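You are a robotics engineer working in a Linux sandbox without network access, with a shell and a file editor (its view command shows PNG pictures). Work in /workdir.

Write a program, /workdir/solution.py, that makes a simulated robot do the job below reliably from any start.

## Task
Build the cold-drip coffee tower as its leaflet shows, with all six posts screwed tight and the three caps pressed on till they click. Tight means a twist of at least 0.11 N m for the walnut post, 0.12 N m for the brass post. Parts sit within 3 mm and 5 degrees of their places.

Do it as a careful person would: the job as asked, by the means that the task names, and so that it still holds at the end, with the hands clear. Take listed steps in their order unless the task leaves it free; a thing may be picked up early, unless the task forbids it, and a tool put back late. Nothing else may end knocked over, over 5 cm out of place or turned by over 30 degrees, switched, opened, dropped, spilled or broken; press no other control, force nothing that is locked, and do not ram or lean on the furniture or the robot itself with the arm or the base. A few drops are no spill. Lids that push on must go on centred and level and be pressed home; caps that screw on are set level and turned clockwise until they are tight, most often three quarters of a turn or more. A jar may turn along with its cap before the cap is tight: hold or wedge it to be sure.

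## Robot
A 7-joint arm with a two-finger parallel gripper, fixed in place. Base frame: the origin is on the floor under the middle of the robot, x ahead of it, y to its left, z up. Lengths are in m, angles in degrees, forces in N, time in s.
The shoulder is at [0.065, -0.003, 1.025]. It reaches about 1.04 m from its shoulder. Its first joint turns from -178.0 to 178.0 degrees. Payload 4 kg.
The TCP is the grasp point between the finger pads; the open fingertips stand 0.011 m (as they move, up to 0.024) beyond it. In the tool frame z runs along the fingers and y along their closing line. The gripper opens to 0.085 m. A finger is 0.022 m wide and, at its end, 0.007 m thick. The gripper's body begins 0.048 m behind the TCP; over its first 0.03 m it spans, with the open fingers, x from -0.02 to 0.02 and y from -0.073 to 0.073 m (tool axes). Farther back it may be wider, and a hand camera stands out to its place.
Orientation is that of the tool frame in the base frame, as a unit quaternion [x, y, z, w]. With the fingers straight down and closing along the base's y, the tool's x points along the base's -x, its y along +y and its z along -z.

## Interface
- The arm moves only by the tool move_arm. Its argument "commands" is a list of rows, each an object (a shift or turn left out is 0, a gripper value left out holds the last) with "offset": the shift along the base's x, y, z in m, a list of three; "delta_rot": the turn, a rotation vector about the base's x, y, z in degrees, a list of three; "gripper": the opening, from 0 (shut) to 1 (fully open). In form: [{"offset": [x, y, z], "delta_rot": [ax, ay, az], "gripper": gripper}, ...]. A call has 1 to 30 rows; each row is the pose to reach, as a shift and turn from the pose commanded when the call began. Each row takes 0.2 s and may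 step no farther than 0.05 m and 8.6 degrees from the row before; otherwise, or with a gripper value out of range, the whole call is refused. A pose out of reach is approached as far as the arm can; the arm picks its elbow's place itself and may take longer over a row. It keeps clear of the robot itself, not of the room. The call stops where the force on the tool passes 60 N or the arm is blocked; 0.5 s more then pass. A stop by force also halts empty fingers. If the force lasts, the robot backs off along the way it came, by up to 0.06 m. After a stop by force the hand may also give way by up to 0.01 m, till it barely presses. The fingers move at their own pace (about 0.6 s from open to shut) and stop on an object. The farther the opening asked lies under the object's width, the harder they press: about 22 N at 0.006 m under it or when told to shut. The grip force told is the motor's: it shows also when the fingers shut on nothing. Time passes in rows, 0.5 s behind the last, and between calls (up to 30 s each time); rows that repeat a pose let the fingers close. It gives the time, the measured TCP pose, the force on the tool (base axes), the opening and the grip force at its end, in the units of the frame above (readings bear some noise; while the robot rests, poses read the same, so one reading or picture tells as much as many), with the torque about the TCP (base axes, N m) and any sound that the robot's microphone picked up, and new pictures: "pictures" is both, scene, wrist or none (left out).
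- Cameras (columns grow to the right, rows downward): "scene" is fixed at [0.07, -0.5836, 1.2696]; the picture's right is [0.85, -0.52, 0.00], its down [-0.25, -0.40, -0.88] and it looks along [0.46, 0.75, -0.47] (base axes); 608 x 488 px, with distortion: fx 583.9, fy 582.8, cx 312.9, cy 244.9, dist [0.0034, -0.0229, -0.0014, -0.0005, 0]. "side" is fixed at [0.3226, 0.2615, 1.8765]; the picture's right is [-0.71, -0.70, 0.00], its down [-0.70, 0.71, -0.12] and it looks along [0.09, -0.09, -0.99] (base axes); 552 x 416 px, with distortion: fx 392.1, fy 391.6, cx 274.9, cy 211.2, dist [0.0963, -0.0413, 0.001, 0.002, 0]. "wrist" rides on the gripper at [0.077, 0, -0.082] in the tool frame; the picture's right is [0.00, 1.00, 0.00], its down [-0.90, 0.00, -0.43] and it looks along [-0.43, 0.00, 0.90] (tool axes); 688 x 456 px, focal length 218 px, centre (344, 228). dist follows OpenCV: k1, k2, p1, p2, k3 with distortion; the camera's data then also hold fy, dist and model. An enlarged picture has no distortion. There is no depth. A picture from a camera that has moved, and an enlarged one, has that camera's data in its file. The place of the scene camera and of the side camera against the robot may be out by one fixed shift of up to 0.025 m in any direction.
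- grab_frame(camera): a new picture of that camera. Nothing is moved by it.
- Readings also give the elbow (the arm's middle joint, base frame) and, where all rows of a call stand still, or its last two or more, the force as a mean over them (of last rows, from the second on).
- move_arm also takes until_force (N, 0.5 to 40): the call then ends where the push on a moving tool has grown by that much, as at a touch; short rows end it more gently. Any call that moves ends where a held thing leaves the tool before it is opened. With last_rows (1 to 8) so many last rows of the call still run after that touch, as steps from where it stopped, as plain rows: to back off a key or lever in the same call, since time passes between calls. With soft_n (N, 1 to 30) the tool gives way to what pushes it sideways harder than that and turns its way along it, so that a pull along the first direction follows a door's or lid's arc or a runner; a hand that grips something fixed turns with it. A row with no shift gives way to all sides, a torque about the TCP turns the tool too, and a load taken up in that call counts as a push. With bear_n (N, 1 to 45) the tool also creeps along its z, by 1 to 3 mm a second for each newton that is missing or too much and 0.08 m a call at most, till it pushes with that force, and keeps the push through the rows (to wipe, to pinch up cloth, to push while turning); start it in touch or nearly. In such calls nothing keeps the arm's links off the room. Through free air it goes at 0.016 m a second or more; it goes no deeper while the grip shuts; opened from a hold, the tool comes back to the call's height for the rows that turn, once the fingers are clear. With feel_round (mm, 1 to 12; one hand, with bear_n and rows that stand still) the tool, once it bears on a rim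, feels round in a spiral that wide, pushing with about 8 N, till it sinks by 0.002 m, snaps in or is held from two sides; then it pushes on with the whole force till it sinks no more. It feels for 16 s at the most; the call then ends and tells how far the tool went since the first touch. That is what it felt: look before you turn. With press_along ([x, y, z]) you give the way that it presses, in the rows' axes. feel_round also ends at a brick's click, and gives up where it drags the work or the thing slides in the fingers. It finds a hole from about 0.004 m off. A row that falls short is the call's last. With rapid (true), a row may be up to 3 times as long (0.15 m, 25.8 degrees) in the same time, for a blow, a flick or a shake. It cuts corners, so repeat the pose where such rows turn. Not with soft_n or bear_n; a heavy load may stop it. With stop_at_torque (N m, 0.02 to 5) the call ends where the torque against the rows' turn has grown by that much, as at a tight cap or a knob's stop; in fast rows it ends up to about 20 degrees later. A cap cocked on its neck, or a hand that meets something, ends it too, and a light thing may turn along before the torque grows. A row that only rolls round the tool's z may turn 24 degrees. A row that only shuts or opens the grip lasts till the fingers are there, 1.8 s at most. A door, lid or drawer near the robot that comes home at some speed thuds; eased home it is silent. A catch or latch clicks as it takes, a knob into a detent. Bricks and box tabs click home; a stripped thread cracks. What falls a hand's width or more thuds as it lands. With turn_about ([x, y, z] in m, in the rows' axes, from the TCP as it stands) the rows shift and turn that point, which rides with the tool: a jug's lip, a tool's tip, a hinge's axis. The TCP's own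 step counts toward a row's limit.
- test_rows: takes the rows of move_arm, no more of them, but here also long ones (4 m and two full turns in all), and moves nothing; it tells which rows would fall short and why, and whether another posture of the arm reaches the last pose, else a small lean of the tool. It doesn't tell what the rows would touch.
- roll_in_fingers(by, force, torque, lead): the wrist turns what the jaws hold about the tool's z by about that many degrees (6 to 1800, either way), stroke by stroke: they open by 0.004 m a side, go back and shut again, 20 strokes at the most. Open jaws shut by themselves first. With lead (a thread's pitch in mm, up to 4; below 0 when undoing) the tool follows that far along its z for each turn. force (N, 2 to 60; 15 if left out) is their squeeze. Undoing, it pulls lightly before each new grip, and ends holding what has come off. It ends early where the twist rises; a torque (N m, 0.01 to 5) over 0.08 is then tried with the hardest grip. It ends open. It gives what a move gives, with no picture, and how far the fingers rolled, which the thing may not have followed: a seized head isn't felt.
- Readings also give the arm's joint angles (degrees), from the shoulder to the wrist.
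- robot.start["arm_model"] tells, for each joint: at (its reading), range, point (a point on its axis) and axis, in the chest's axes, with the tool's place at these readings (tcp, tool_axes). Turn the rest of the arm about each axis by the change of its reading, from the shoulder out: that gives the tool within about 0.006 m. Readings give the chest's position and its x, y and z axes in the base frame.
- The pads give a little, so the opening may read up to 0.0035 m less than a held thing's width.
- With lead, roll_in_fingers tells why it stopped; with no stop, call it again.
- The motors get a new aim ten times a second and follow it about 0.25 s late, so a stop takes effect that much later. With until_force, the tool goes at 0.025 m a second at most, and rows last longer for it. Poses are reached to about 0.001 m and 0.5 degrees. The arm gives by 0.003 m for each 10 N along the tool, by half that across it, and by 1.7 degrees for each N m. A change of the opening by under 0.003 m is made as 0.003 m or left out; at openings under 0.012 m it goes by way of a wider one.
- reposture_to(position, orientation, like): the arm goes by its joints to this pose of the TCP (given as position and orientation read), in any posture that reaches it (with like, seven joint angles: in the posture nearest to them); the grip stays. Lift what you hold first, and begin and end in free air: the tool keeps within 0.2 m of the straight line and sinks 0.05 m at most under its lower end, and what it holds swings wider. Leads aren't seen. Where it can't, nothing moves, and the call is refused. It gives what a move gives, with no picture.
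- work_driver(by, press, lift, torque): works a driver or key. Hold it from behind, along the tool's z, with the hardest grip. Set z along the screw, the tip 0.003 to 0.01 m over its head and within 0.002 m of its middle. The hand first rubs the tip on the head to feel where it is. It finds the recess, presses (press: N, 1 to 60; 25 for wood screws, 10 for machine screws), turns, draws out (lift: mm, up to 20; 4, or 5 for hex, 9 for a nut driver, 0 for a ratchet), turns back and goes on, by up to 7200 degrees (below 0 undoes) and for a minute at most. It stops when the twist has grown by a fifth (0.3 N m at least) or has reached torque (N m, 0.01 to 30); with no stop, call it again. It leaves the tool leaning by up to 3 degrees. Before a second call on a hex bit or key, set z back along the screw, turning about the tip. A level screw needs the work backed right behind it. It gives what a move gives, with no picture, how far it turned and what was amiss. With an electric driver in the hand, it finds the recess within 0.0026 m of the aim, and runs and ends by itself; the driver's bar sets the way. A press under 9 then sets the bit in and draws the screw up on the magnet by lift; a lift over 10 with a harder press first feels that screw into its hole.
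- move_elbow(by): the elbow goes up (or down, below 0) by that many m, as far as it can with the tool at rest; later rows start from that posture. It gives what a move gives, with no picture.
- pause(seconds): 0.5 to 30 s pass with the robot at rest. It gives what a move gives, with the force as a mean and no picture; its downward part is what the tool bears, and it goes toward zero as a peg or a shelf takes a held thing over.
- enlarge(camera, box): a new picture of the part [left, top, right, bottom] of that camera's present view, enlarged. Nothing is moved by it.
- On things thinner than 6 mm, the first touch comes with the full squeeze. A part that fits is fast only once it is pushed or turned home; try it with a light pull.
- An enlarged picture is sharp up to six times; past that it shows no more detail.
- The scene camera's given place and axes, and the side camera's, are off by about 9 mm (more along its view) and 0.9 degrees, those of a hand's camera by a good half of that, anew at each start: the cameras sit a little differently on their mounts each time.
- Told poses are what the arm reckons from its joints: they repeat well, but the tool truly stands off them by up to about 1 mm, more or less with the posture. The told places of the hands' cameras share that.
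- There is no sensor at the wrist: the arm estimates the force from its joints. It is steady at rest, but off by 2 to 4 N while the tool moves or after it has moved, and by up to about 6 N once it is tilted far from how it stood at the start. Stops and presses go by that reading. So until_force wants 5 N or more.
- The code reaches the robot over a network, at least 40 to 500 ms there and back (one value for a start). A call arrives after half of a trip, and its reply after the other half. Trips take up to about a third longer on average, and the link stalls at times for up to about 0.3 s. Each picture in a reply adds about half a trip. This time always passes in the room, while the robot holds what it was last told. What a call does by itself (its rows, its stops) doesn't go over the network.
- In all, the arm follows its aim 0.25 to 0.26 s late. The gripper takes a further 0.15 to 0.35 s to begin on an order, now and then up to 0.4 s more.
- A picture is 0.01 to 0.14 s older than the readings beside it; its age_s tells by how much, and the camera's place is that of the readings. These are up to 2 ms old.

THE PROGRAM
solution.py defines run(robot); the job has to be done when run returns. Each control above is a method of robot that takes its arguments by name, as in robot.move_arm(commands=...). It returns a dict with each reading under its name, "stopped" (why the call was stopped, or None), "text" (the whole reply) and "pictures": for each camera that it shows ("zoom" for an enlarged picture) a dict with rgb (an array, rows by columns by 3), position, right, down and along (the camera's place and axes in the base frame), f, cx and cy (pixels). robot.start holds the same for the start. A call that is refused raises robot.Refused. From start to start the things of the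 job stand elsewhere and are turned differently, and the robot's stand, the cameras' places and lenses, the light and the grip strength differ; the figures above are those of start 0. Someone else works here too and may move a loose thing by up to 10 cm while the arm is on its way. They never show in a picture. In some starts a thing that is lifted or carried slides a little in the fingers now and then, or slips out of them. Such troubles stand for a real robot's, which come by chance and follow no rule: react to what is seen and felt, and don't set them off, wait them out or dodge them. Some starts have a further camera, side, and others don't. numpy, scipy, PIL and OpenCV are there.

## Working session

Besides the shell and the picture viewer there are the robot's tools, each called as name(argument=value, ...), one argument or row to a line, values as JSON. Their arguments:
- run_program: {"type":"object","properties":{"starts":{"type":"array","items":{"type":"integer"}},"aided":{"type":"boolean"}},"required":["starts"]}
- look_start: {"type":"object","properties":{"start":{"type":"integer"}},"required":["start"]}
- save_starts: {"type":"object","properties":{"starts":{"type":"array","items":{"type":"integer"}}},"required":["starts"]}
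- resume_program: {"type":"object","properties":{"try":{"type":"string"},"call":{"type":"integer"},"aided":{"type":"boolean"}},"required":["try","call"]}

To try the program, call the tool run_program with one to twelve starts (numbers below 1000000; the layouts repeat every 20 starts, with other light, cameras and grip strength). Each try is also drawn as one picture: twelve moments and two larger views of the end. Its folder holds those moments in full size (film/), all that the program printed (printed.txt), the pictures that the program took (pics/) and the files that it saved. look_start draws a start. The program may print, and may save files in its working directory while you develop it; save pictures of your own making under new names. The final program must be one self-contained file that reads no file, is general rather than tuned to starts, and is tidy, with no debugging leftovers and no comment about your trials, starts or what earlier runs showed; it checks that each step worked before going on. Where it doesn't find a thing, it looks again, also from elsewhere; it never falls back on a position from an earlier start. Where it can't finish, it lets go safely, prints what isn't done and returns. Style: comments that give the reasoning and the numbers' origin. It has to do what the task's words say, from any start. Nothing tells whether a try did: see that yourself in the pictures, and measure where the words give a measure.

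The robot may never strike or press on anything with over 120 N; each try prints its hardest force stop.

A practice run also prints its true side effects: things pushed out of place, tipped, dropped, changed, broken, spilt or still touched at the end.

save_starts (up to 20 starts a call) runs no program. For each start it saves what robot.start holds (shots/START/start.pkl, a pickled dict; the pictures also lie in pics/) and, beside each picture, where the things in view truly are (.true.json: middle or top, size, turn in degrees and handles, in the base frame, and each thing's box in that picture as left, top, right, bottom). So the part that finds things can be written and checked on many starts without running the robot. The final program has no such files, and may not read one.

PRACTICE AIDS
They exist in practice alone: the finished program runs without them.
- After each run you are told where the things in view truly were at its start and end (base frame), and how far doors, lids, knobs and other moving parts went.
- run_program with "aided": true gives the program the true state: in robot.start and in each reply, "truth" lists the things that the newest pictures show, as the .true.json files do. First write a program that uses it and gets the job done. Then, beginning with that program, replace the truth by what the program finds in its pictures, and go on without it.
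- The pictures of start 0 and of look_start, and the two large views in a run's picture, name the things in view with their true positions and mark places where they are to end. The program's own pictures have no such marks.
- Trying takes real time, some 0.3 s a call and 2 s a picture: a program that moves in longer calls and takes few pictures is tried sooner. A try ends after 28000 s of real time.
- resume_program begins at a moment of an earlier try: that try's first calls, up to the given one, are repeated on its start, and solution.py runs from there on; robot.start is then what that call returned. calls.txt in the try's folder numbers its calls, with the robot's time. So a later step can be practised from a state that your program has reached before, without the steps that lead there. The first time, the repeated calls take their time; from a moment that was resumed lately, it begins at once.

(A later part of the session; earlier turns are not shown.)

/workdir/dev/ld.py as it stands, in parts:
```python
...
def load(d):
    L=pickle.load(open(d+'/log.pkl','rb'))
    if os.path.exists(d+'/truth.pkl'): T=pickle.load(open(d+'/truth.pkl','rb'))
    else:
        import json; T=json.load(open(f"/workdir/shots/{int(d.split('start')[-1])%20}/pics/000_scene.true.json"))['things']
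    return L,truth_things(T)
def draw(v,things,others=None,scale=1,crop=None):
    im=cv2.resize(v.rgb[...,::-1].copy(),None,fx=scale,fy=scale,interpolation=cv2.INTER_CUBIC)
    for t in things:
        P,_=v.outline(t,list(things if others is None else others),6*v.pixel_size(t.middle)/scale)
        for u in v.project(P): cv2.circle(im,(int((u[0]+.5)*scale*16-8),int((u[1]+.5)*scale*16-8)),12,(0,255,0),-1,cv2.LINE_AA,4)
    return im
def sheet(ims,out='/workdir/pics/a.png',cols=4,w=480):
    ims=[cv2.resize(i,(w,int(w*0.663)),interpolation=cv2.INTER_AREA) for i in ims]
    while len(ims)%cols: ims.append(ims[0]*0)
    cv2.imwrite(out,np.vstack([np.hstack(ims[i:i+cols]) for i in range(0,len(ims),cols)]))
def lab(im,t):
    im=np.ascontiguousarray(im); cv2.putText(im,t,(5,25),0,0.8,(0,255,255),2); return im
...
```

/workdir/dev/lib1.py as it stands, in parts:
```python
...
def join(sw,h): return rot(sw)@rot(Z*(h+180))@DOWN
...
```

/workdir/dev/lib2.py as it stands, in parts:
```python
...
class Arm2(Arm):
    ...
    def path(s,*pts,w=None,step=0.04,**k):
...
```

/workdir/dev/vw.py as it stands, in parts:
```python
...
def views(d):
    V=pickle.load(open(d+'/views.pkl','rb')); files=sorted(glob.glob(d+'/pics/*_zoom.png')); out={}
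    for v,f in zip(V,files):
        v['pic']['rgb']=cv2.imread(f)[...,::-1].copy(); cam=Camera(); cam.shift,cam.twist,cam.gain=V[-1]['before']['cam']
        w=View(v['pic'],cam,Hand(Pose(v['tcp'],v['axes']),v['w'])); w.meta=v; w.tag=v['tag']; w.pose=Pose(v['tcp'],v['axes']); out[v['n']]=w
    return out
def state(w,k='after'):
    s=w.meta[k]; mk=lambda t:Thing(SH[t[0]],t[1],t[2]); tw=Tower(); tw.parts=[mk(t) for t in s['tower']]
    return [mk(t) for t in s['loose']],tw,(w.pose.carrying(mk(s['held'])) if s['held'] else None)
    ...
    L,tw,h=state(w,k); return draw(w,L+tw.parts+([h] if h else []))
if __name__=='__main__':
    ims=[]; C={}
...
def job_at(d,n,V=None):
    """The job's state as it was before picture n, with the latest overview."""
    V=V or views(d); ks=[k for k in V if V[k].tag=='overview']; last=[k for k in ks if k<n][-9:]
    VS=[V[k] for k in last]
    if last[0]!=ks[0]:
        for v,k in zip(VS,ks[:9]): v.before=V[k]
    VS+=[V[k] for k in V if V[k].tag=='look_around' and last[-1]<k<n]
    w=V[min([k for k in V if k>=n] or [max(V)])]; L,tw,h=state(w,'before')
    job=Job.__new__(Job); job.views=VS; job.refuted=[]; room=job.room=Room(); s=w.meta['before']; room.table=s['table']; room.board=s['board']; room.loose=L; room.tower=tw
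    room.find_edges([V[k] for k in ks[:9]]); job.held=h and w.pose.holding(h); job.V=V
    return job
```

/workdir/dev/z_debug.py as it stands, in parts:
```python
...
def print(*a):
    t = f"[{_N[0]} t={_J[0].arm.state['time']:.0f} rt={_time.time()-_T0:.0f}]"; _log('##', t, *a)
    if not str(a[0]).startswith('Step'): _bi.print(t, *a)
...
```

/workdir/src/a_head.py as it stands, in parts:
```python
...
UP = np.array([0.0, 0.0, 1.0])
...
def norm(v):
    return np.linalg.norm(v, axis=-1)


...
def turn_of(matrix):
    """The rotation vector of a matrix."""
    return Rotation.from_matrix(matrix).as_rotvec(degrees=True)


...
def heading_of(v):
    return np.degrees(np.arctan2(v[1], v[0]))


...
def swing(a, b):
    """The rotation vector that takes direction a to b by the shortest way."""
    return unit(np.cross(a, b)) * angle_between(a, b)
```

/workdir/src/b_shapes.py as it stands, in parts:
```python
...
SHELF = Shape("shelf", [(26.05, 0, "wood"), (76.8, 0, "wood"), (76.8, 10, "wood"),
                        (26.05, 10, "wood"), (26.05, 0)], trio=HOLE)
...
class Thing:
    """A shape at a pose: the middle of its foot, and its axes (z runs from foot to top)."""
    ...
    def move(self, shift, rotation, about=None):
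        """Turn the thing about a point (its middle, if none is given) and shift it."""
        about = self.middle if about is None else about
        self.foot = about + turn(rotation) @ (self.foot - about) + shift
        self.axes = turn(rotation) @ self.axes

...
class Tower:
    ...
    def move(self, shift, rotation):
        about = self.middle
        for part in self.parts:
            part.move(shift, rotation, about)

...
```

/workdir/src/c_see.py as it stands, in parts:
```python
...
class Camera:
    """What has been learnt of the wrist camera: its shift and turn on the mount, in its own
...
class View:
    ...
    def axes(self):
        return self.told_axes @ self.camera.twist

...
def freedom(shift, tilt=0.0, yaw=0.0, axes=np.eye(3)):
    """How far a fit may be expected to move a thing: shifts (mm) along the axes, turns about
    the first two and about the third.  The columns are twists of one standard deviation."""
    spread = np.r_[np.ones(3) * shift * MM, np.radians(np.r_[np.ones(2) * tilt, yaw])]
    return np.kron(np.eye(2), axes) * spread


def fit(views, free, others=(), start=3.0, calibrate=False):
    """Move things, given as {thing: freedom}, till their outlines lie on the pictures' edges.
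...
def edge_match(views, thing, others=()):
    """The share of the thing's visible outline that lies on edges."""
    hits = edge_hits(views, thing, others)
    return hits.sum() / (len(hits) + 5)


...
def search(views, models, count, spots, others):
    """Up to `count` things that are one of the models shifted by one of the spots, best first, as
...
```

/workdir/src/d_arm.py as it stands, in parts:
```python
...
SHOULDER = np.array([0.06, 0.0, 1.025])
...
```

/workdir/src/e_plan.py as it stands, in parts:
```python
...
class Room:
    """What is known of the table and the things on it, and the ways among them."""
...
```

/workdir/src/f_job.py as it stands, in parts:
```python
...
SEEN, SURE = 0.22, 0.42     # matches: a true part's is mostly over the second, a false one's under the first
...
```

```bash
cd /workdir; for s in 75 79; do echo == $s; grep -v '^  [0-9]' runs/013_start$s/dbg.txt | grep -v '^     [^b]' | grep -v 'brass post\|beaker lid' | cut -c1-220 | head -70; done
```

```text
== 75
calibrated [-2.  -7.9  0.5] [-18.4   1.9  -4.6] 748.5969704954557 [11.1 10.6 10.9]
survey board 2142 tower ('base@[614.9 148.1 748.6] tilt 0.0 h0', np.float64(-0.1), np.float64(0.41)) 
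     beaker@[816.9 291.6 746.6] tilt 1.7 h14 0.35 
confirm 45 beaker@[819.3 289.9 818.6] tilt 180.0 h-160 m=0.04 e=0.10
## [45 t=181 rt=1168]   the beaker is not where it was seen
survey board 2142 tower ('base@[614.9 148.2 748.6] tilt 0.0 h0', np.float64(-1.0), np.float64(0.42)) 
     beaker@[802.4 214.8 749.8] tilt 1.5 h15 0.33 
confirm 78 beaker@[809.6 217.2 813.1] tilt 179.5 h24 m=0.59 e=0.66
TRANSFER beaker@[809.6 217.2 813.1] tilt 179.5 h24 -> beaker@[ 516.4 -330.2  777.6] tilt 90.0 h77 lean 48/42 [  54.5   62.7 -102.1] [31.5 88.7 42. ]
confirm 80 beaker@[810.9 219.7 813.1] tilt 179.6 h5 m=0.47 e=0.49
sight 87 held moved [ 1.8 -1.3  2. ] [-0.3 -0.1 -0.4] goal [ 516.4 -330.2  777.6] moved [0. 0. 0.] yaw -1.0 e=0.54 p=0.66 tower=0.00
sight 89 held moved [-0.   0.1 -0. ] [-0.  0. -0.] goal [ 516.4 -330.2  777.6] moved [0. 0. 0.] yaw -1.0 e=0.53 p=0.66 tower=0.00
LOWERED beaker foot off [ 0.5 -0.2 -3.9] tilt 89.8
confirm 96 beaker@[ 536.7 -270.9  772.8] tilt 90.9 h-104 m=0.36 e=0.37
TRANSFER beaker@[ 536.7 -270.9  772.8] tilt 90.9 h-104 -> beaker@[ 656.  -272.   748.6] tilt 0.0 h0 lean 43/48 [32.5 89.6 43. ] [  44.4   88.3 -120. ]
confirm 99 beaker@[ 537.2 -265.8  772.7] tilt 90.4 h-104 m=0.36 e=0.37
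sight 104 held moved [-1.5  0.3 -1.6] [-0.3 -1.7 -0.3] goal [ 656.  -272.   748.6] moved [0. 0. 0.] yaw -1.0 e=0.36 p=0.87 tower=0.00
sight 106 held moved [-0.4  0.2 -0.4] [-0.1 -0.1 -0.1] goal [ 656.  -272.   748.6] moved [0. 0. 0.] yaw -1.0 e=0.35 p=0.87 tower=0.00
LOWERED beaker foot off [ 0.4 -0.3 -1.7] tilt 0.4
confirm 113 beaker@[ 653.5 -275.2  814. ] tilt 179.4 h-16 m=0.57 e=0.59
TRANSFER beaker@[ 653.5 -275.2  814. ] tilt 179.4 h-16 -> beaker@[ 517.  -318.3  777.6] tilt 90.0 h79 lean 48/42 [  44.6   87.6 -121.2] [31.4 87.7 41.2]
confirm 115 beaker@[ 655.8 -271.6  814. ] tilt 178.7 h-94 m=0.46 e=0.50
sight 121 held moved [ 0.6 -1.3  0.6] [-0.3 -0.8 -0.3] goal [ 517.  -318.3  777.6] moved [0. 0. 0.] yaw -1.0 e=0.51 p=0.64 tower=0.00
sight 123 held moved [2.5 0.1 2.8] [-0.  -0.3 -0. ] goal [ 517.  -318.3  777.6] moved [0. 0. 0.] yaw -1.0 e=0.39 p=0.70 tower=0.00
LOWERED beaker foot off [ 0.6 -0.2 -5.9] tilt 89.6
confirm 130 beaker@[ 522.5 -325.8  785.6] tilt 90.0 h76 m=0.24 e=0.34
TRANSFER beaker@[ 522.5 -325.8  785.6] tilt 90.0 h76 -> beaker@[ 668.  -284.   748.6] tilt 0.0 h0 lean 36/54 [-47.8  52.4 -52.4] [  49.5   96.  -116.1]
confirm 133 beaker@[ 522.4 -313.3  785.5] tilt 90.2 h76 m=0.19 e=0.20
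## [133 t=558 rt=2486]   the beaker is not where it was seen
survey board 2142 tower ('base@[614.9 148.2 748.6] tilt 0.0 h0', np.float64(-1.6), np.float64(0.42)) 
     beaker@[ 529.4 -256.4  783.2] tilt 89.5 h-103 0.60 
confirm 168 beaker@[ 519.6 -328.6  768.9] tilt 85.1 h77 m=0.37 e=0.38
TRANSFER beaker@[ 519.6 -328.6  768.9] tilt 85.1 h77 -> beaker@[ 656.  -272.   748.6] tilt 0.0 h0 lean 43/42 [-55.6  55.6 136.9] [39.8 84.1 61.5]
confirm 170 beaker@[ 519.5 -334.2  769.2] tilt 85.5 h78 m=0.28 e=0.30
sight 176 held moved [23.2 -0.8 19.7] [ 0.3  6.3 -0.3] goal [ 656.  -272.   748.6] moved [0. 0. 0.] yaw -1.6 e=0.36 p=0.06 tower=0.30
sight 178 held moved [-0.3 -0.3 -0.1] [ 0.1  0.  -0.1] goal [ 656.  -272.   748.6] moved [0. 0. 0.] yaw -1.6 e=0.41 p=0.06 tower=0.26
sight 181 held moved [-1.  -0.3 -0.4] [ 0.  0. -0.] goal [ 656.  -272.   748.6] moved [0. 0. 0.] yaw -1.6 e=0.36 p=0.06 tower=0.29
sight 183 held moved [-0.5 -0.2  0.5] [-0.  -1.1 -0. ] goal [ 656.  -272.   748.6] moved [0. 0. 0.] yaw -1.6 e=0.28 p=0.06 tower=0.22
sight 186 held moved [-0.1  0.1  0.4] [ 0.1 -0.7 -0.1] goal [ 656.  -272.   748.6] moved [0. 0. 0.] yaw -1.6 e=0.31 p=0.06 tower=0.27
sight 188 held moved [ 0.6  0.4 -0.5] [-0.1  1.3  0.1] goal [ 656.  -272.   748.6] moved [0. 0. 0.] yaw -1.6 e=0.37 p=0.05 tower=0.24
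LOWERED beaker foot off [ 0.3  0.5 25.6] tilt 0.1
## [190 t=759 rt=3040]   the beaker does not go into its place
sight 192 held moved [-0.4  0.   0.4] [-0.  -0.9 -0. ] goal [ 632.  -284.   748.6] moved [0. 0. 0.] yaw -1.6 e=0.30 p=0.06 tower=0.27
sight 194 held moved [ 0.5 -0.2 -0.4] [-0.   0.9  0. ] goal [ 632.  -284.   748.6] moved [0. 0. 0.] yaw -1.6 e=0.42 p=0.06 tower=0.22
sight 197 held moved [ 0.2  0.1 -0.3] [-0.1  0.5  0.1] goal [ 632.  -284.   748.6] moved [0. 0. 0.] yaw -1.6 e=0.38 p=0.06 tower=0.23
sight 199 held moved [ 0.1 -0.1  0.1] [ 0.1 -0.1 -0.1] goal [ 632.  -284.   748.6] moved [0. 0. 0.] yaw -1.6 e=0.44 p=0.06 tower=0.22
sight 202 held moved [-0.6  0.3  0.5] [-0.1 -1.3  0. ] goal [ 632.  -284.   748.6] moved [0. 0. 0.] yaw -1.6 e=0.30 p=0.06 tower=0.26
sight 204 held moved [ 0.5 -0.1 -0.5] [-0.   1.1  0. ] goal [ 632.  -284.   748.6] moved [0. 0. 0.] yaw -1.6 e=0.44 p=0.06 tower=0.22
LOWERED beaker foot off [-0.2 -0.4 25.3] tilt 0.1
## [206 t=785 rt=3079]   the beaker does not go into its place
sight 208 held moved [ 0.5 -0.1 -0.1] [ 0.   0.3 -0. ] goal [ 632.  -284.   748.6] moved [0. 0. 0.] yaw -1.6 e=0.23 p=0.06 tower=0.26
sight 210 held moved [-0.3  0.2 -0. ] [-0.  -0.2  0. ] goal [ 632.  -284.   748.6] moved [0. 0. 0.] yaw -1.6 e=0.23 p=0.06 tower=0.23
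sight 213 held moved [-0.6 -0.1  0.5] [-0.  -1.1  0. ] goal [ 632.  -284.   748.6] moved [0. 0. 0.] yaw -1.6 e=0.35 p=0.06 tower=0.28
sight 215 held moved [ 0.4  0.  -0.3] [-0.   0.7  0.1] goal [ 632.  -284.   748.6] moved [0. 0. 0.] yaw -1.6 e=0.42 p=0.05 tower=0.20
sight 218 held moved [-0.5  0.1  0.3] [-0.  -0.9  0. ] goal [ 632.  -284.   748.6] moved [0. 0. 0.] yaw -1.6 e=0.30 p=0.06 tower=0.23
sight 220 held moved [ 0.7  0.1 -0.3] [ 0.   0.9 -0. ] goal [ 632.  -284.   748.6] moved [0. 0. 0.] yaw -1.6 e=0.42 p=0.06 tower=0.24
LOWERED beaker foot off [-0.4  0.3 25.3] tilt 0.0
## [222 t=810 rt=3116]   the beaker does not go into its place
sight 224 held moved [-0.5  0.5  0.3] [-0.1 -0.9  0.1] goal [ 632.  -284.   748.6] moved [0. 0. 0.] yaw -1.6 e=0.31 p=0.06 tower=0.26
sight 226 held moved [ 0.4 -0.4 -0.4] [ 0.1  0.9 -0.1] goal [ 632.  -284.   748.6] moved [0. 0. 0.] yaw -1.6 e=0.43 p=0.06 tower=0.23
sight 229 held moved [ 0.1 -0.6 -0.1] [ 0.1  0.1 -0.1] goal [ 632.  -284.   748.6] moved [0. 0. 0.] yaw -1.6 e=0.45 p=0.07 tower=0.27
sight 231 held moved [ 0.4  0.1 -0.1] [-0.1  0.4  0.1] goal [ 632.  -284.   748.6] moved [0. 0. 0.] yaw -1.6 e=0.23 p=0.06 tower=0.23
sight 234 held moved [-0.7  0.3  0.4] [-0.  -1.2  0. ] goal [ 632.  -284.   748.6] moved [0. 0. 0.] yaw -1.6 e=0.34 p=0.06 tower=0.27
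sight 236 held moved [ 0.3  0.2 -0.4] [-0.   0.8  0. ] goal [ 632.  -284.   748.6] moved [0. 0. 0.] yaw -1.6 e=0.44 p=0.06 tower=0.23
LOWERED beaker foot off [ 0.  -0.1 25.4] tilt 0.1
## [238 t=835 rt=3153]   the beaker does not go into its place
sight 240 held moved [ 0.2  0.  -0.1] [ 0.1  0.3 -0.1] goal [ 632.  -284.   748.6] moved [0. 0. 0.] yaw -1.6 e=0.23 p=0.06 tower=0.25
sight 242 held moved [-0.5 -0.2  0.5] [-0.1 -1.1  0.1] goal [ 632.  -284.   748.6] moved [0. 0. 0.] yaw -1.6 e=0.35 p=0.05 tower=0.24
sight 245 held moved [ 0.3 -0.4 -0.5] [ 0.1  1.  -0.1] goal [ 632.  -284.   748.6] moved [0. 0. 0.] yaw -1.6 e=0.23 p=0.06 tower=0.27
sight 247 held moved [-0.6  0.6  0.4] [-0.1 -1.1  0.1] goal [ 632.  -284.   748.6] moved [0. 0. 0.] yaw -1.6 e=0.33 p=0.05 tower=0.21
== 79
calibrated [ -0.2  -1.4 -12.2] [-38.4  -1.    1.3] 749.0541655287612 [10.7  9.7  9.5]
survey board 2074 tower ('base@[562.3 100.6 749.1] tilt 0.0 h0', np.float64(-0.3), np.float64(0.33)) 
     beaker@[707.  364.7 756.7] tilt 8.7 h14 0.28 
confirm 43 beaker@[727.8 370.  816.3] tilt 171.7 h176 m=0.47 e=0.60
TRANSFER beaker@[727.8 370.  816.3] tilt 171.7 h176 -> beaker@[ 489.7 -365.5  778.1] tilt 90.0 h73 lean 33/54 [ 37.   45.6 118.7] [  38.2  104.5 -136. ]
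confirm 45 beaker@[729.7 376.7 816.4] tilt 171.8 h179 m=0.29 e=0.30
sight 52 held moved [-2.6  1.5  2.6] [-0.2 -1.3  0.2] goal [ 489.7 -365.5  778.1] moved [0. 0. 0.] yaw -0.3 e=0.33 p=0.87 tower=0.00
sight 54 held moved [ 0.1 -0.3 -0. ] [ 0.2 -0.1 -0.1] goal [ 489.7 -365.5  778.1] moved [0. 0. 0.] yaw -0.3 e=0.31 p=0.86 tower=0.00
LOWERED beaker foot off [ 0.2 -0.2 -8.4] tilt 89.8
confirm 61 beaker@[ 502.6 -305.   772.4] tilt 91.3 h-107 m=0.29 e=0.30
TRANSFER beaker@[ 502.6 -305.   772.4] tilt 91.3 h-107 -> beaker@[728.   76.  749.1] tilt 0.0 h0 lean 37/54 [28.7 83.5 42. ] [-49.5  96.4 115.6]
confirm 63 beaker@[ 506.1 -301.   772.4] tilt 91.1 h-111 m=0.34 e=0.37
sight 69 held moved [-1.   0.1 -1.2] [-0.  -1.4 -0. ] goal [728.   76.  749.1] moved [0. 0. 0.] yaw -0.3 e=0.37 p=0.56 tower=0.02
sight 71 held moved [ 0.2 -0.1  0.2] [-0.1  0.1 -0.2] goal [728.   76.  749.1] moved [0. 0. 0.] yaw -0.3 e=0.31 p=0.61 tower=0.04
LOWERED beaker foot off [ 0.3 -0.2 -3.2] tilt 0.5
confirm 79 beaker@[728.1  83.2 813.5] tilt 179.3 h-61 m=0.44 e=0.51
TRANSFER beaker@[728.1  83.2 813.5] tilt 179.3 h-61 -> beaker@[ 489.7 -365.5  778.1] tilt 90.0 h73 lean 47/42 [  44.2   90.1 -116.5] [31.5 88.9 42.2]
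confirm 82 beaker@[727.9  86.8 813.5] tilt 178.7 h-60 m=0.47 e=0.50
sight 89 held moved [ 1.7 -0.1  1.9] [-0.2  0.4 -0.2] goal [ 489.7 -365.5  778.1] moved [0. 0. 0.] yaw -0.3 e=0.59 p=0.61 tower=0.00
sight 91 held moved [-0.7  0.3 -0.7] [-0.1  1.2 -0.1] goal [ 489.7 -365.5  778.1] moved [0. 0. 0.] yaw -0.3 e=0.59 p=0.68 tower=0.00
LOWERED beaker foot off [ 0.5  0.1 -5.2] tilt 89.8
confirm 98 beaker@[ 516.  -308.3  772.3] tilt 91.2 h-109 m=0.29 e=0.30
TRANSFER beaker@[ 516.  -308.3  772.3] tilt 91.2 h-109 -> beaker@[728.   76.  749.1] tilt 0.0 h0 lean 37/54 [29.4 83.6 44. ] [-49.5  96.4 115.6]
confirm 101 beaker@[ 518.1 -304.9  772.3] tilt 91.0 h-111 m=0.32 e=0.34
sight 107 held moved [-3.4  0.1  0.5] [ 0.1 -1.4  0.2] goal [728.   76.  749.1] moved [0. 0. 0.] yaw -0.3 e=0.33 p=0.56 tower=0.01
sight 109 held moved [-0.1  0.6 -0.1] [ 0.3 -0.3  0.4] goal [728.   76.  749.1] moved [0. 0. 0.] yaw -0.3 e=0.36 p=0.61 tower=0.03
LOWERED beaker foot off [ 1.  -0.2 -2.5] tilt 0.8
confirm 117 beaker@[728.8  83.1 811.1] tilt 179.0 h-7 m=0.51 e=0.54
TRANSFER beaker@[728.8  83.1 811.1] tilt 179.0 h-7 -> beaker@[ 489.7 -365.5  778.1] tilt 90.0 h73 lean 48/42 [  47.4   80.3 -119.2] [31.5 88.9 42.2]
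confirm 119 beaker@[729.7  89.  811.1] tilt 178.7 h-27 m=0.36 e=0.40
sight 129 held moved [1.6 0.4 1.5] [ 0.3 -2.2  0.3] goal [ 489.7 -365.5  778.1] moved [0. 0. 0.] yaw -0.3 e=0.43 p=0.65 tower=0.00
sight 131 held moved [ 0.   0.1 -0.1] [0.1 0.2 0.2] goal [ 489.7 -365.5  778.1] moved [0. 0. 0.] yaw -0.3 e=0.37 p=0.69 tower=0.00
LOWERED beaker foot off [ 0.2 -0.1 -5. ] tilt 89.6
## [134 t=612 rt=2324]   the hand cannot get at the beaker
survey board 2074 tower ('base@[562.2 100.6 749.1] tilt 0.0 h0', np.float64(-0.4), np.float64(0.33)) 
     beaker@[ 500.9 -302.2  786.1] tilt 89.6 h-107 0.51 
confirm 165 beaker@[ 485.8 -376.7  791. ] tilt 95.4 h71 m=0.16 e=0.23
## [165 t=753 rt=3638]   the beaker is not where it was seen
survey board 2074 tower ('base@[561.6 101.9 749.1] tilt 0.0 h0', np.float64(-1.3), np.float64(0.34)) 
     beaker@[ 500.9 -302.1  786.5] tilt 89.6 h-107 0.52 
confirm 199 beaker@[ 488.3 -376.8  791.3] tilt 96.6 h75 m=0.17 e=0.26
## [199 t=900 rt=5042]   the beaker is not where it was seen
survey board 2074 tower ('base@[562.7 100.5 749.1] tilt 0.0 h0', np.float64(-0.1), np.float64(0.32)) 
     beaker@[ 501.2 -301.6  787.7] tilt 89.5 h-107 0.52 
confirm 230 beaker@[ 485.7 -376.7  792.1] tilt 95.5 h72 m=0.17 e=0.24
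## [230 t=1044 rt=6591]   the beaker is not where it was seen
survey board 2074 tower ('base@[562.5 100.5 749.1] tilt 0.0 h0', np.float64(-0.4), np.float64(0.32)) 
     beaker@[ 501.2 -301.8  787.3] tilt 89.7 h-107 0.52 
confirm 264 beaker@[ 514.  -306.4  786.1] tilt 90.0 h-109 m=0.15 e=0.20
## [264 t=1192 rt=8292]   the beaker is not where it was seen
survey board 2074 tower ('base@[561.7 101.7 749.1] tilt 0.0 h0', np.float64(-0.1), np.float64(0.34)) 
## [290 t=1288 rt=10159]   no beaker is to be seen
```

View /workdir/runs/013_start70/film.png

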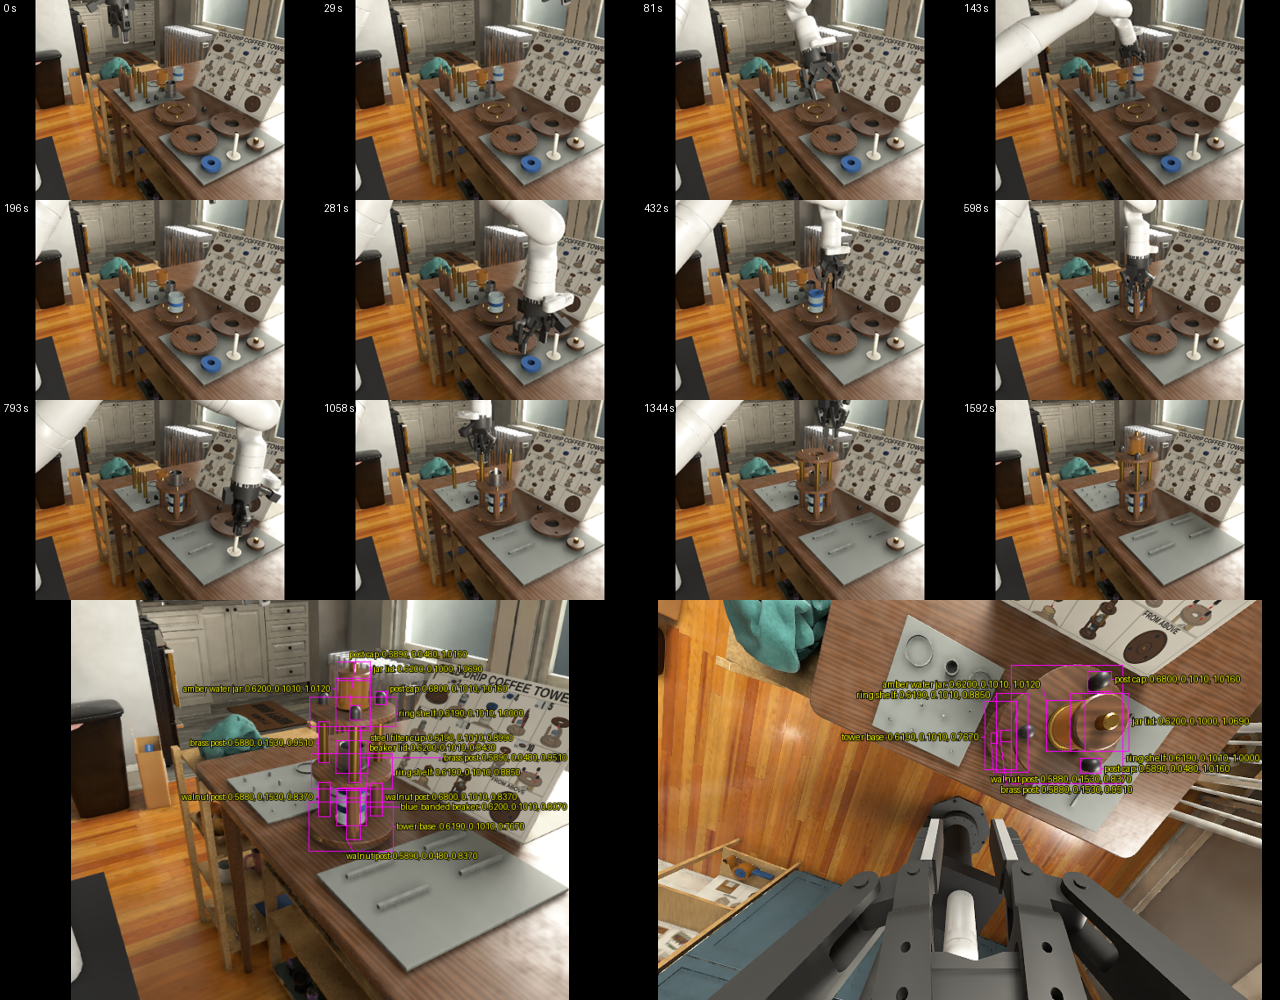

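```bash
cd /workdir; export OMP_NUM_THREADS=1 OPENBLAS_NUM_THREADS=1; grep -h '^calibrated' runs/01*/dbg.txt; cd dev; cat > t14.py <<'EOF'
from vw import *
ims=[]
for d in ('013_start75','013_start79','013_start73'):
    V=views('/workdir/runs/'+d); ks=[k for k in V if V[k].tag=='calibrate']; print(d,ks)
    k2=[k for k in V if V[k].tag=='inspect'][0]; L,tw,h=state(V[k2],'before')
    for k in ks[:4]: ims.append(lab(draw(V[k],[t for t in L if t.shape is SHELF]+tw.parts),f'{d[-2:]} {k}'))
sheet(ims,cols=4,w=480)
EOF
python t14.py
```

```text
calibrated [ 2.4  2.3 -7.3] [ 1.2  4.3 10.8] 748.7578262286769 [11.9 11.3 12. ]
calibrated [-2.9 -1.3 -0.3] [ 0.8 -4.9  4.3] 748.117678880285 [ 9.5  9.5 10. ]
calibrated [-4.2  2.1  9. ] [ 6.   4.  -2.4] 749.0394848329414 [11.  10.2 10. ]
calibrated [ 1.2  0.7 -4. ] [-8.1  1.3 -3.2] 748.3836048813713 [12.2 11.4 11.3]
calibrated [ 0.8 -1.  -3.1] [ 6.6 -6.5 -4.8] 748.8126869324002 [13.1 13.2 14. ]
calibrated [-0.1  1.2  0.3] [-4.9 -4.3 -2. ] 748.9108308964351 [11.1 11.  11.6]
calibrated [-2.6 -4.  -7.4] [ 1.6  3.3 -7.4] 748.7328703176421 [11.8 10.8  9.7]
calibrated [ 1.   3.1 -0.1] [-3.7 13.3 -6. ] 748.7159612250384 [8.9 8.8 9.5]
calibrated [-2.6 -4.  -6.4] [-4.7 -1.3 -1.3] 749.6783640118208 [11.4 11.4 11.7]
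calibrated [-0.6  0.3  4.7] [ 1.  -6.9  1.2] 748.9872686948295 [12.  12.2 13. ]
calibrated [ 1.5 -2.  11.4] [-2.3  1.3 -3.6] 748.7366639462832 [10.8 10.   9.8]
calibrated [ 2.3  1.3 -5. ] [-3.8  1.4 -1.2] 748.6217296594536 [12.4 11.9 12. ]
calibrated [-4.6  3.8  5.7] [-7.2  0.7  0.5] 748.7703872388788 [11.6 11.5 12.6]
calibrated [ -0.6  -4.3 -11.1] [ 2.4  2.3 -0.3] 748.8041074416506 [10.1  9.1  8.9]
calibrated [-2.  -7.9  0.5] [-18.4   1.9  -4.6] 748.5969704954557 [11.1 10.6 10.9]
calibrated [ -0.2  -1.4 -12.2] [-38.4  -1.    1.3] 749.0541655287612 [10.7  9.7  9.5]
013_start75 [23, 25, 27, 30]
013_start79 [23, 25, 28, 31]
013_start73 [23, 25, 27, 30]
```

View /workdir/pics/a.png

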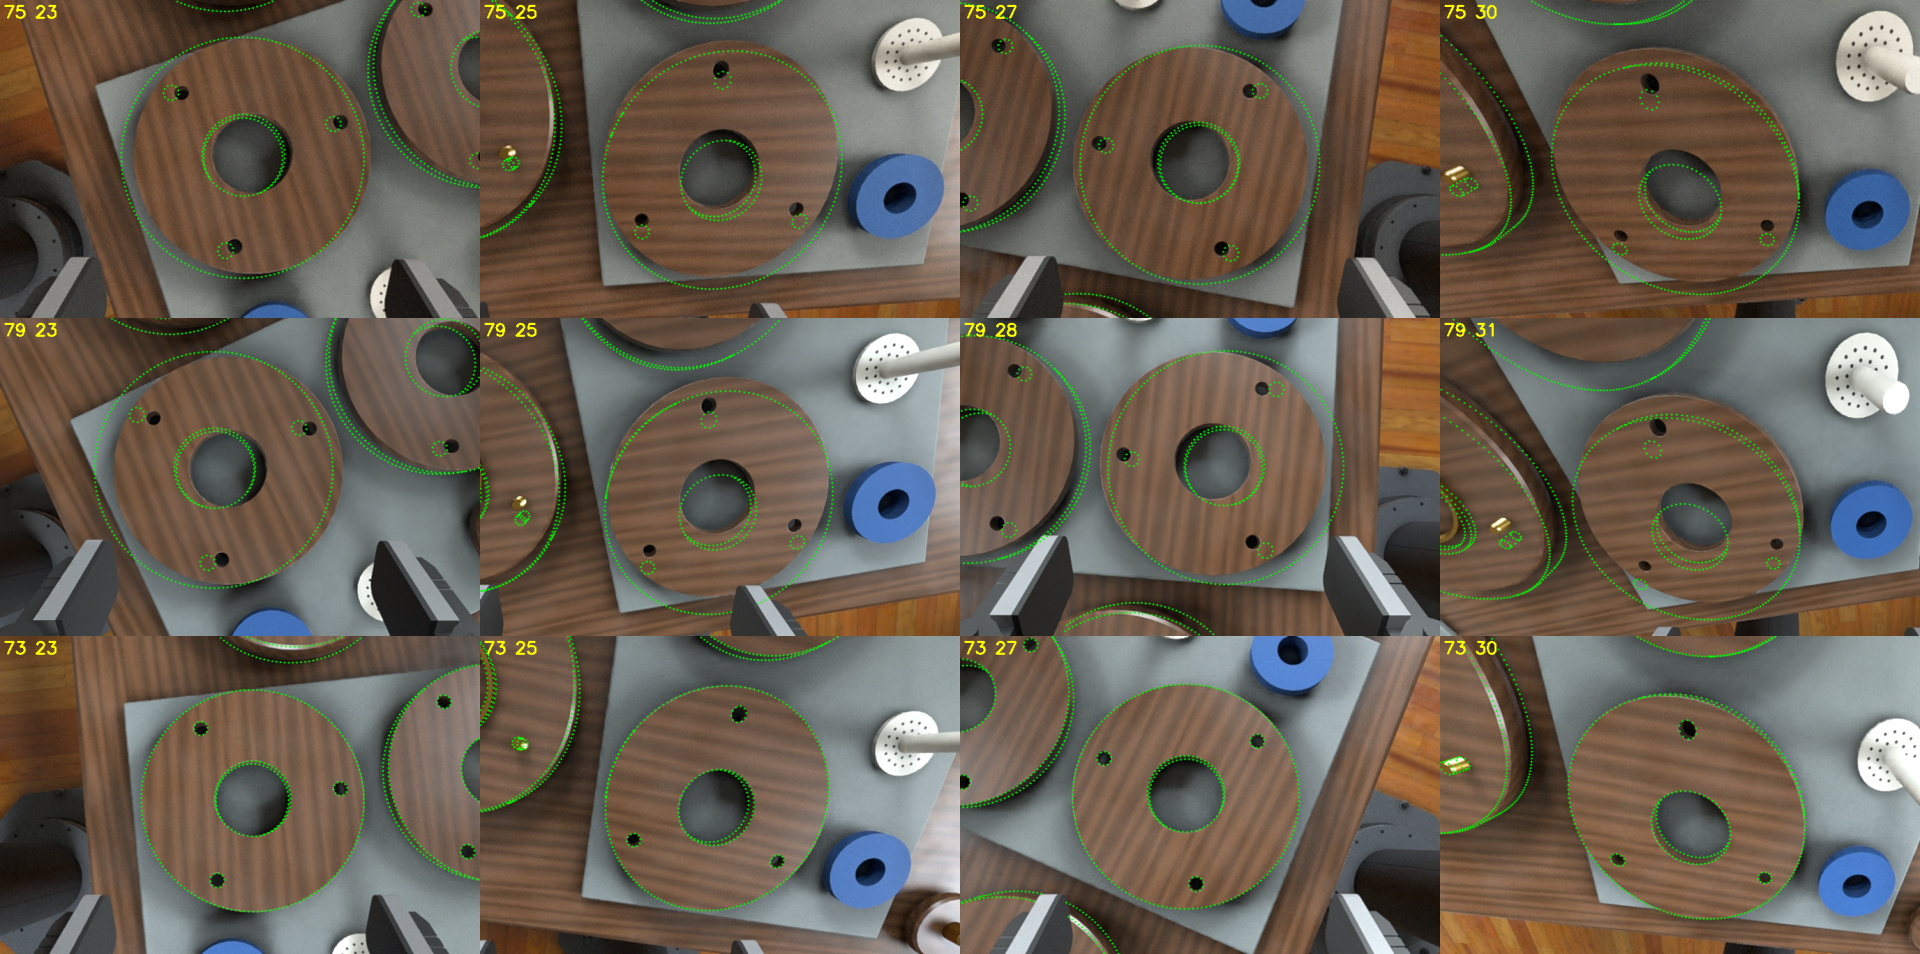

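```bash
cd /workdir; export OMP_NUM_THREADS=1 OPENBLAS_NUM_THREADS=1; cd dev; cat > t15.py <<'EOF'
from vw import *
def prep(d):
    V=views(d); ov=[V[k] for k in V if V[k].tag=='overview'][:9]; cl=[V[k] for k in V if V[k].tag=='calibrate'][:4]
    cam=Camera(); cam.gain=ov[0].camera.gain
    for v in ov+cl: v.camera=cam
    f=d+'/shelf0.pkl'
    if not os.path.exists(f):
        spots=Room().spots(); spots=spots[spots[:,2]==spots[:,2].max()]
        shelves=[s for v in ov for sc,s in search([v],[Thing(SHELF,np.zeros(3))],2,spots,[]) if sc>SURE]
        s=min(shelves,key=lambda s:norm(s.foot-SHOULDER)); pickle.dump((s.foot,s.axes),open(f,'wb'))
    return ov,cl,cam,Thing(SHELF,*pickle.load(open(f,'rb')))
def rep(t,ov,cl,cam,s): print(' ',t,'cam',cam.shift*1e3,np.radians(turn_of(cam.twist))*1e3,'shelf',s.foot*1e3,f'tilt {s.tilt:.1f} yaw {heading_of(s.axes[:,0]):.1f}','close',np.array([edge_match([v],s) for v in cl]),'ov',np.array([edge_match([v],s) for v in ov]),flush=True)
if __name__=='__main__':
  for d in sys.argv[1:]:
    print(d); ov,cl,cam,s=prep('/workdir/runs/'+d); rep('0',ov,cl,cam,s)
    fit(cl,{s:freedom(10,0,5)},start=12,calibrate=True); rep('1',ov,cl,cam,s)
    fit(cl+ov,{s:freedom(3,0,3)},start=1.5,calibrate=True); rep('2',ov,cl,cam,s)
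EOF
time python t15.py 013_start75 013_start79 013_start73 013_start70
```

```text
013_start75
  0 cam [0. 0. 0.] [0. 0. 0.] shelf [562.54 -41.45 765.89] tilt 4.7 yaw -1.0 close [0.16 0.2  0.13 0.19] ov [0.29 0.   0.   0.   0.68 0.37 0.32 0.47 0.4 ]
  1 cam [-2.78 -9.5   0.71] [-24.66   4.73  -1.96] shelf [569.27 -39.93 764.14] tilt 4.7 yaw 0.4 close [0.53 0.56 0.54 0.46] ov [0.15 0.   0.   0.   0.15 0.17 0.16 0.15 0.17]
  2 cam [-1.98 -7.87  0.54] [-18.44   1.93  -4.56] shelf [569.31 -39.92 764.6 ] tilt 4.7 yaw 0.6 close [0.54 0.53 0.53 0.44] ov [0.22 0.   0.   0.   0.19 0.2  0.18 0.15 0.22]
013_start79
  0 cam [0. 0. 0.] [0. 0. 0.] shelf [529.36 -89.76 764.78] tilt 5.7 yaw -0.3 close [0.05 0.08 0.06 0.12] ov [0.24 0.   0.   0.   0.21 0.47 0.2  0.18 0.11]
  1 cam [  0.37  -3.39 -11.99] [-45.72  -3.14   0.59] shelf [519.63 -89.33 764.51] tilt 5.7 yaw -1.0 close [0.49 0.59 0.49 0.4 ] ov [0.09 0.   0.   0.   0.1  0.1  0.11 0.11 0.15]
  2 cam [ -0.21  -1.43 -12.18] [-38.42  -1.03   1.34] shelf [519.67 -89.34 765.05] tilt 5.7 yaw -1.1 close [0.51 0.57 0.5  0.37] ov [0.1  0.   0.   0.   0.1  0.1  0.16 0.12 0.15]
013_start73
  0 cam [0. 0. 0.] [0. 0. 0.] shelf [459.65  59.95 766.62] tilt 1.5 yaw -0.7 close [0.09 0.13 0.11 0.18] ov [0.67 0.   0.   0.   0.   0.   0.33 0.4  0.39]
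  1 cam [  1.48  -8.08 -10.83] [-11.39  -5.33  -1.39] shelf [468.5   58.95 763.82] tilt 1.5 yaw -0.1 close [0.7  0.79 0.73 0.69] ov [0.27 0.   0.   0.   0.06 0.   0.24 0.2  0.22]
  2 cam [ -0.59  -4.34 -11.09] [ 2.41  2.35 -0.31] shelf [468.54  58.96 764.8 ] tilt 1.5 yaw -0.1 close [0.7  0.71 0.74 0.53] ov [0.65 0.   0.   0.   0.31 0.   0.64 0.66 0.68]
013_start70
  0 cam [0. 0. 0.] [0. 0. 0.] shelf [573.04 -97.55 766.8 ] tilt 2.1 yaw -0.1 close [0.09 0.29 0.06 0.33] ov [0.01 0.   0.   0.   0.21 0.37 0.72 0.28 0.2 ]
  1 cam [-1.16  7.31  5.56] [  6.44 -12.07  -4.03] shelf [566.6  -90.49 765.33] tilt 2.1 yaw -0.0 close [0.7  0.71 0.73 0.58] ov [0.01 0.   0.   0.   0.18 0.26 0.23 0.2  0.19]
  2 cam [-4.62  3.83  5.67] [-7.18  0.72  0.54] shelf [566.62 -90.36 764.77] tilt 2.1 yaw -0.1 close [0.68 0.58 0.72 0.5 ] ov [0.35 0.   0.   0.   0.61 0.65 0.71 0.72 0.62]
real	1m49.882s
user	1m47.682s
sys	0m1.004s
```

```bash
cd /workdir; export OMP_NUM_THREADS=1 OPENBLAS_NUM_THREADS=1; cd dev; cat > t16.py <<'EOF'
from t15 import *
for d in sys.argv[1:]:
    d=d.rstrip('/'); ov,cl,cam,s=prep(d); t0=s.tilt
    s.move(0,swing(s.axis,UP))
    fit(cl,{s:freedom(10,0,5)},start=12,calibrate=True); c1=np.r_[cam.shift*1e3,np.radians(turn_of(cam.twist))*1e3]
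    fit(cl+ov,{s:freedom(3,0,3)},start=1.5,calibrate=True); c2=np.r_[cam.shift*1e3,np.radians(turn_of(cam.twist))*1e3]
    np.set_printoptions(precision=1)
    print(d[-11:],f't{t0:.1f}',c1,c2,s.foot*1e3,' '.join(f'{edge_match([v],s):.2f}' for v in cl),f'ov {edge_match(ov,s):.2f}',flush=True)
EOF
(python t16.py /workdir/runs/013_* /workdir/runs/012_start6* > /tmp/a1.txt &  python t16.py /workdir/runs/011_* /workdir/runs/010_* > /tmp/a2.txt; wait); cat /tmp/a1.txt /tmp/a2.txt
```

```text
013_start70 t2.1 [-4.7  4.5  5.5 -4.4  1.2 -0.8] [-4.6  3.8  5.5 -7.   0.7 -0.6] [566.7 -90.3 764.9] 0.79 0.75 0.80 0.74 ov 0.73
013_start73 t1.5 [ -0.4  -4.  -10.9   3.8   1.8  -0.3] [ -0.6  -4.4 -11.    2.2   2.4  -0.8] [468.5  59.  764.8] 0.75 0.76 0.77 0.73 ov 0.68
013_start75 t4.7 [-1.8 -1.5  1.1  4.8  1.4 -5.7] [-2.  -1.1  1.1  6.2  2.5 -5.7] [568.7 -40.  764.6] 0.76 0.76 0.77 0.70 ov 0.68
013_start79 t5.7 [ -2.6   9.3 -11.1  -0.1   7.6  -0.6] [ -2.3   8.7 -11.1  -2.5   6.8  -1.4] [519.  -89.1 765.1] 0.75 0.72 0.77 0.70 ov 0.71
012_start64 t1.1 [-2.5 -5.2 -6.2 -9.3 -1.7  0.6] [-2.6 -3.9 -6.3 -4.4 -1.  -0.2] [467.8 -89.2 765.7] 0.70 0.74 0.71 0.61 ov 0.70
012_start67 t4.2 [-0.5  1.6  5.3  5.  -7.8  2.3] [-0.9  0.3  5.2  0.1 -6.3  1.9] [569.1 -90.3 764.5] 0.75 0.70 0.75 0.68 ov 0.65
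012_start69 t0.5 [ 1.4 -1.3 11.4  0.6  1.4 -3.3] [ 1.4 -2.  11.4 -2.5  1.3 -3.8] [517.3 -38.8 764.8] 0.77 0.75 0.79 0.73 ov 0.72
011_start60 t1.8 [ 0.5 -0.8 -2.9  7.5 -5.5 -5.2] [ 0.8 -1.  -2.9  6.7 -6.3 -5.6] [467.   10.6 764.6] 0.77 0.78 0.79 0.72 ov 0.70
011_start63 t0.6 [-0.6  1.6  0.4 -3.5 -2.4 -0.2] [-0.1  1.2  0.3 -4.8 -4.3 -1.9] [567.2   8.5 764.9] 0.77 0.76 0.81 0.72 ov 0.71
011_start66 t1.2 [-2.5 -3.9 -7.   1.9  2.7 -5.2] [-2.7 -4.1 -7.2  1.3  3.5 -7.6] [537.1  10.  764.7] 0.77 0.78 0.79 0.74 ov 0.74
011_start72 t1.0 [ 1.2  3.2 -0.2 -3.1 12.3 -5.4] [ 0.9  3.1 -0.1 -3.6 13.5 -5.5] [467.7 -89.2 764.7] 0.81 0.79 0.82 0.74 ov 0.74
010_start40 t1.2 [ 2.4  1.4 -7.  -1.5  4.4 11.5] [ 2.4  2.3 -7.1  1.4  4.5 11.2] [467.   10.3 764.7] 0.85 0.84 0.77 0.78 ov 0.79
010_start41 t0.8 [-2.8 -1.4  0.   1.3 -5.4  6.6] [-3.  -1.4 -0.1  0.8 -4.6  4.8] [518.   60.3 764.1] 0.80 0.72 0.76 0.69 ov 0.71
010_start48 t3.0 [-3.9  2.   9.4  6.   3.3 -2.1] [-4.   2.1  9.3  6.2  3.7 -2.3] [516.5 -90.2 764.9] 0.76 0.76 0.63 0.66 ov 0.66
010_start50 t0.6 [ 1.   0.9 -3.9 -7.4  2.  -3.1] [ 1.2  0.7 -3.9 -7.9  1.2 -3.1] [568.3 -89.  764.4] 0.83 0.83 0.73 0.76 ov 0.75
```

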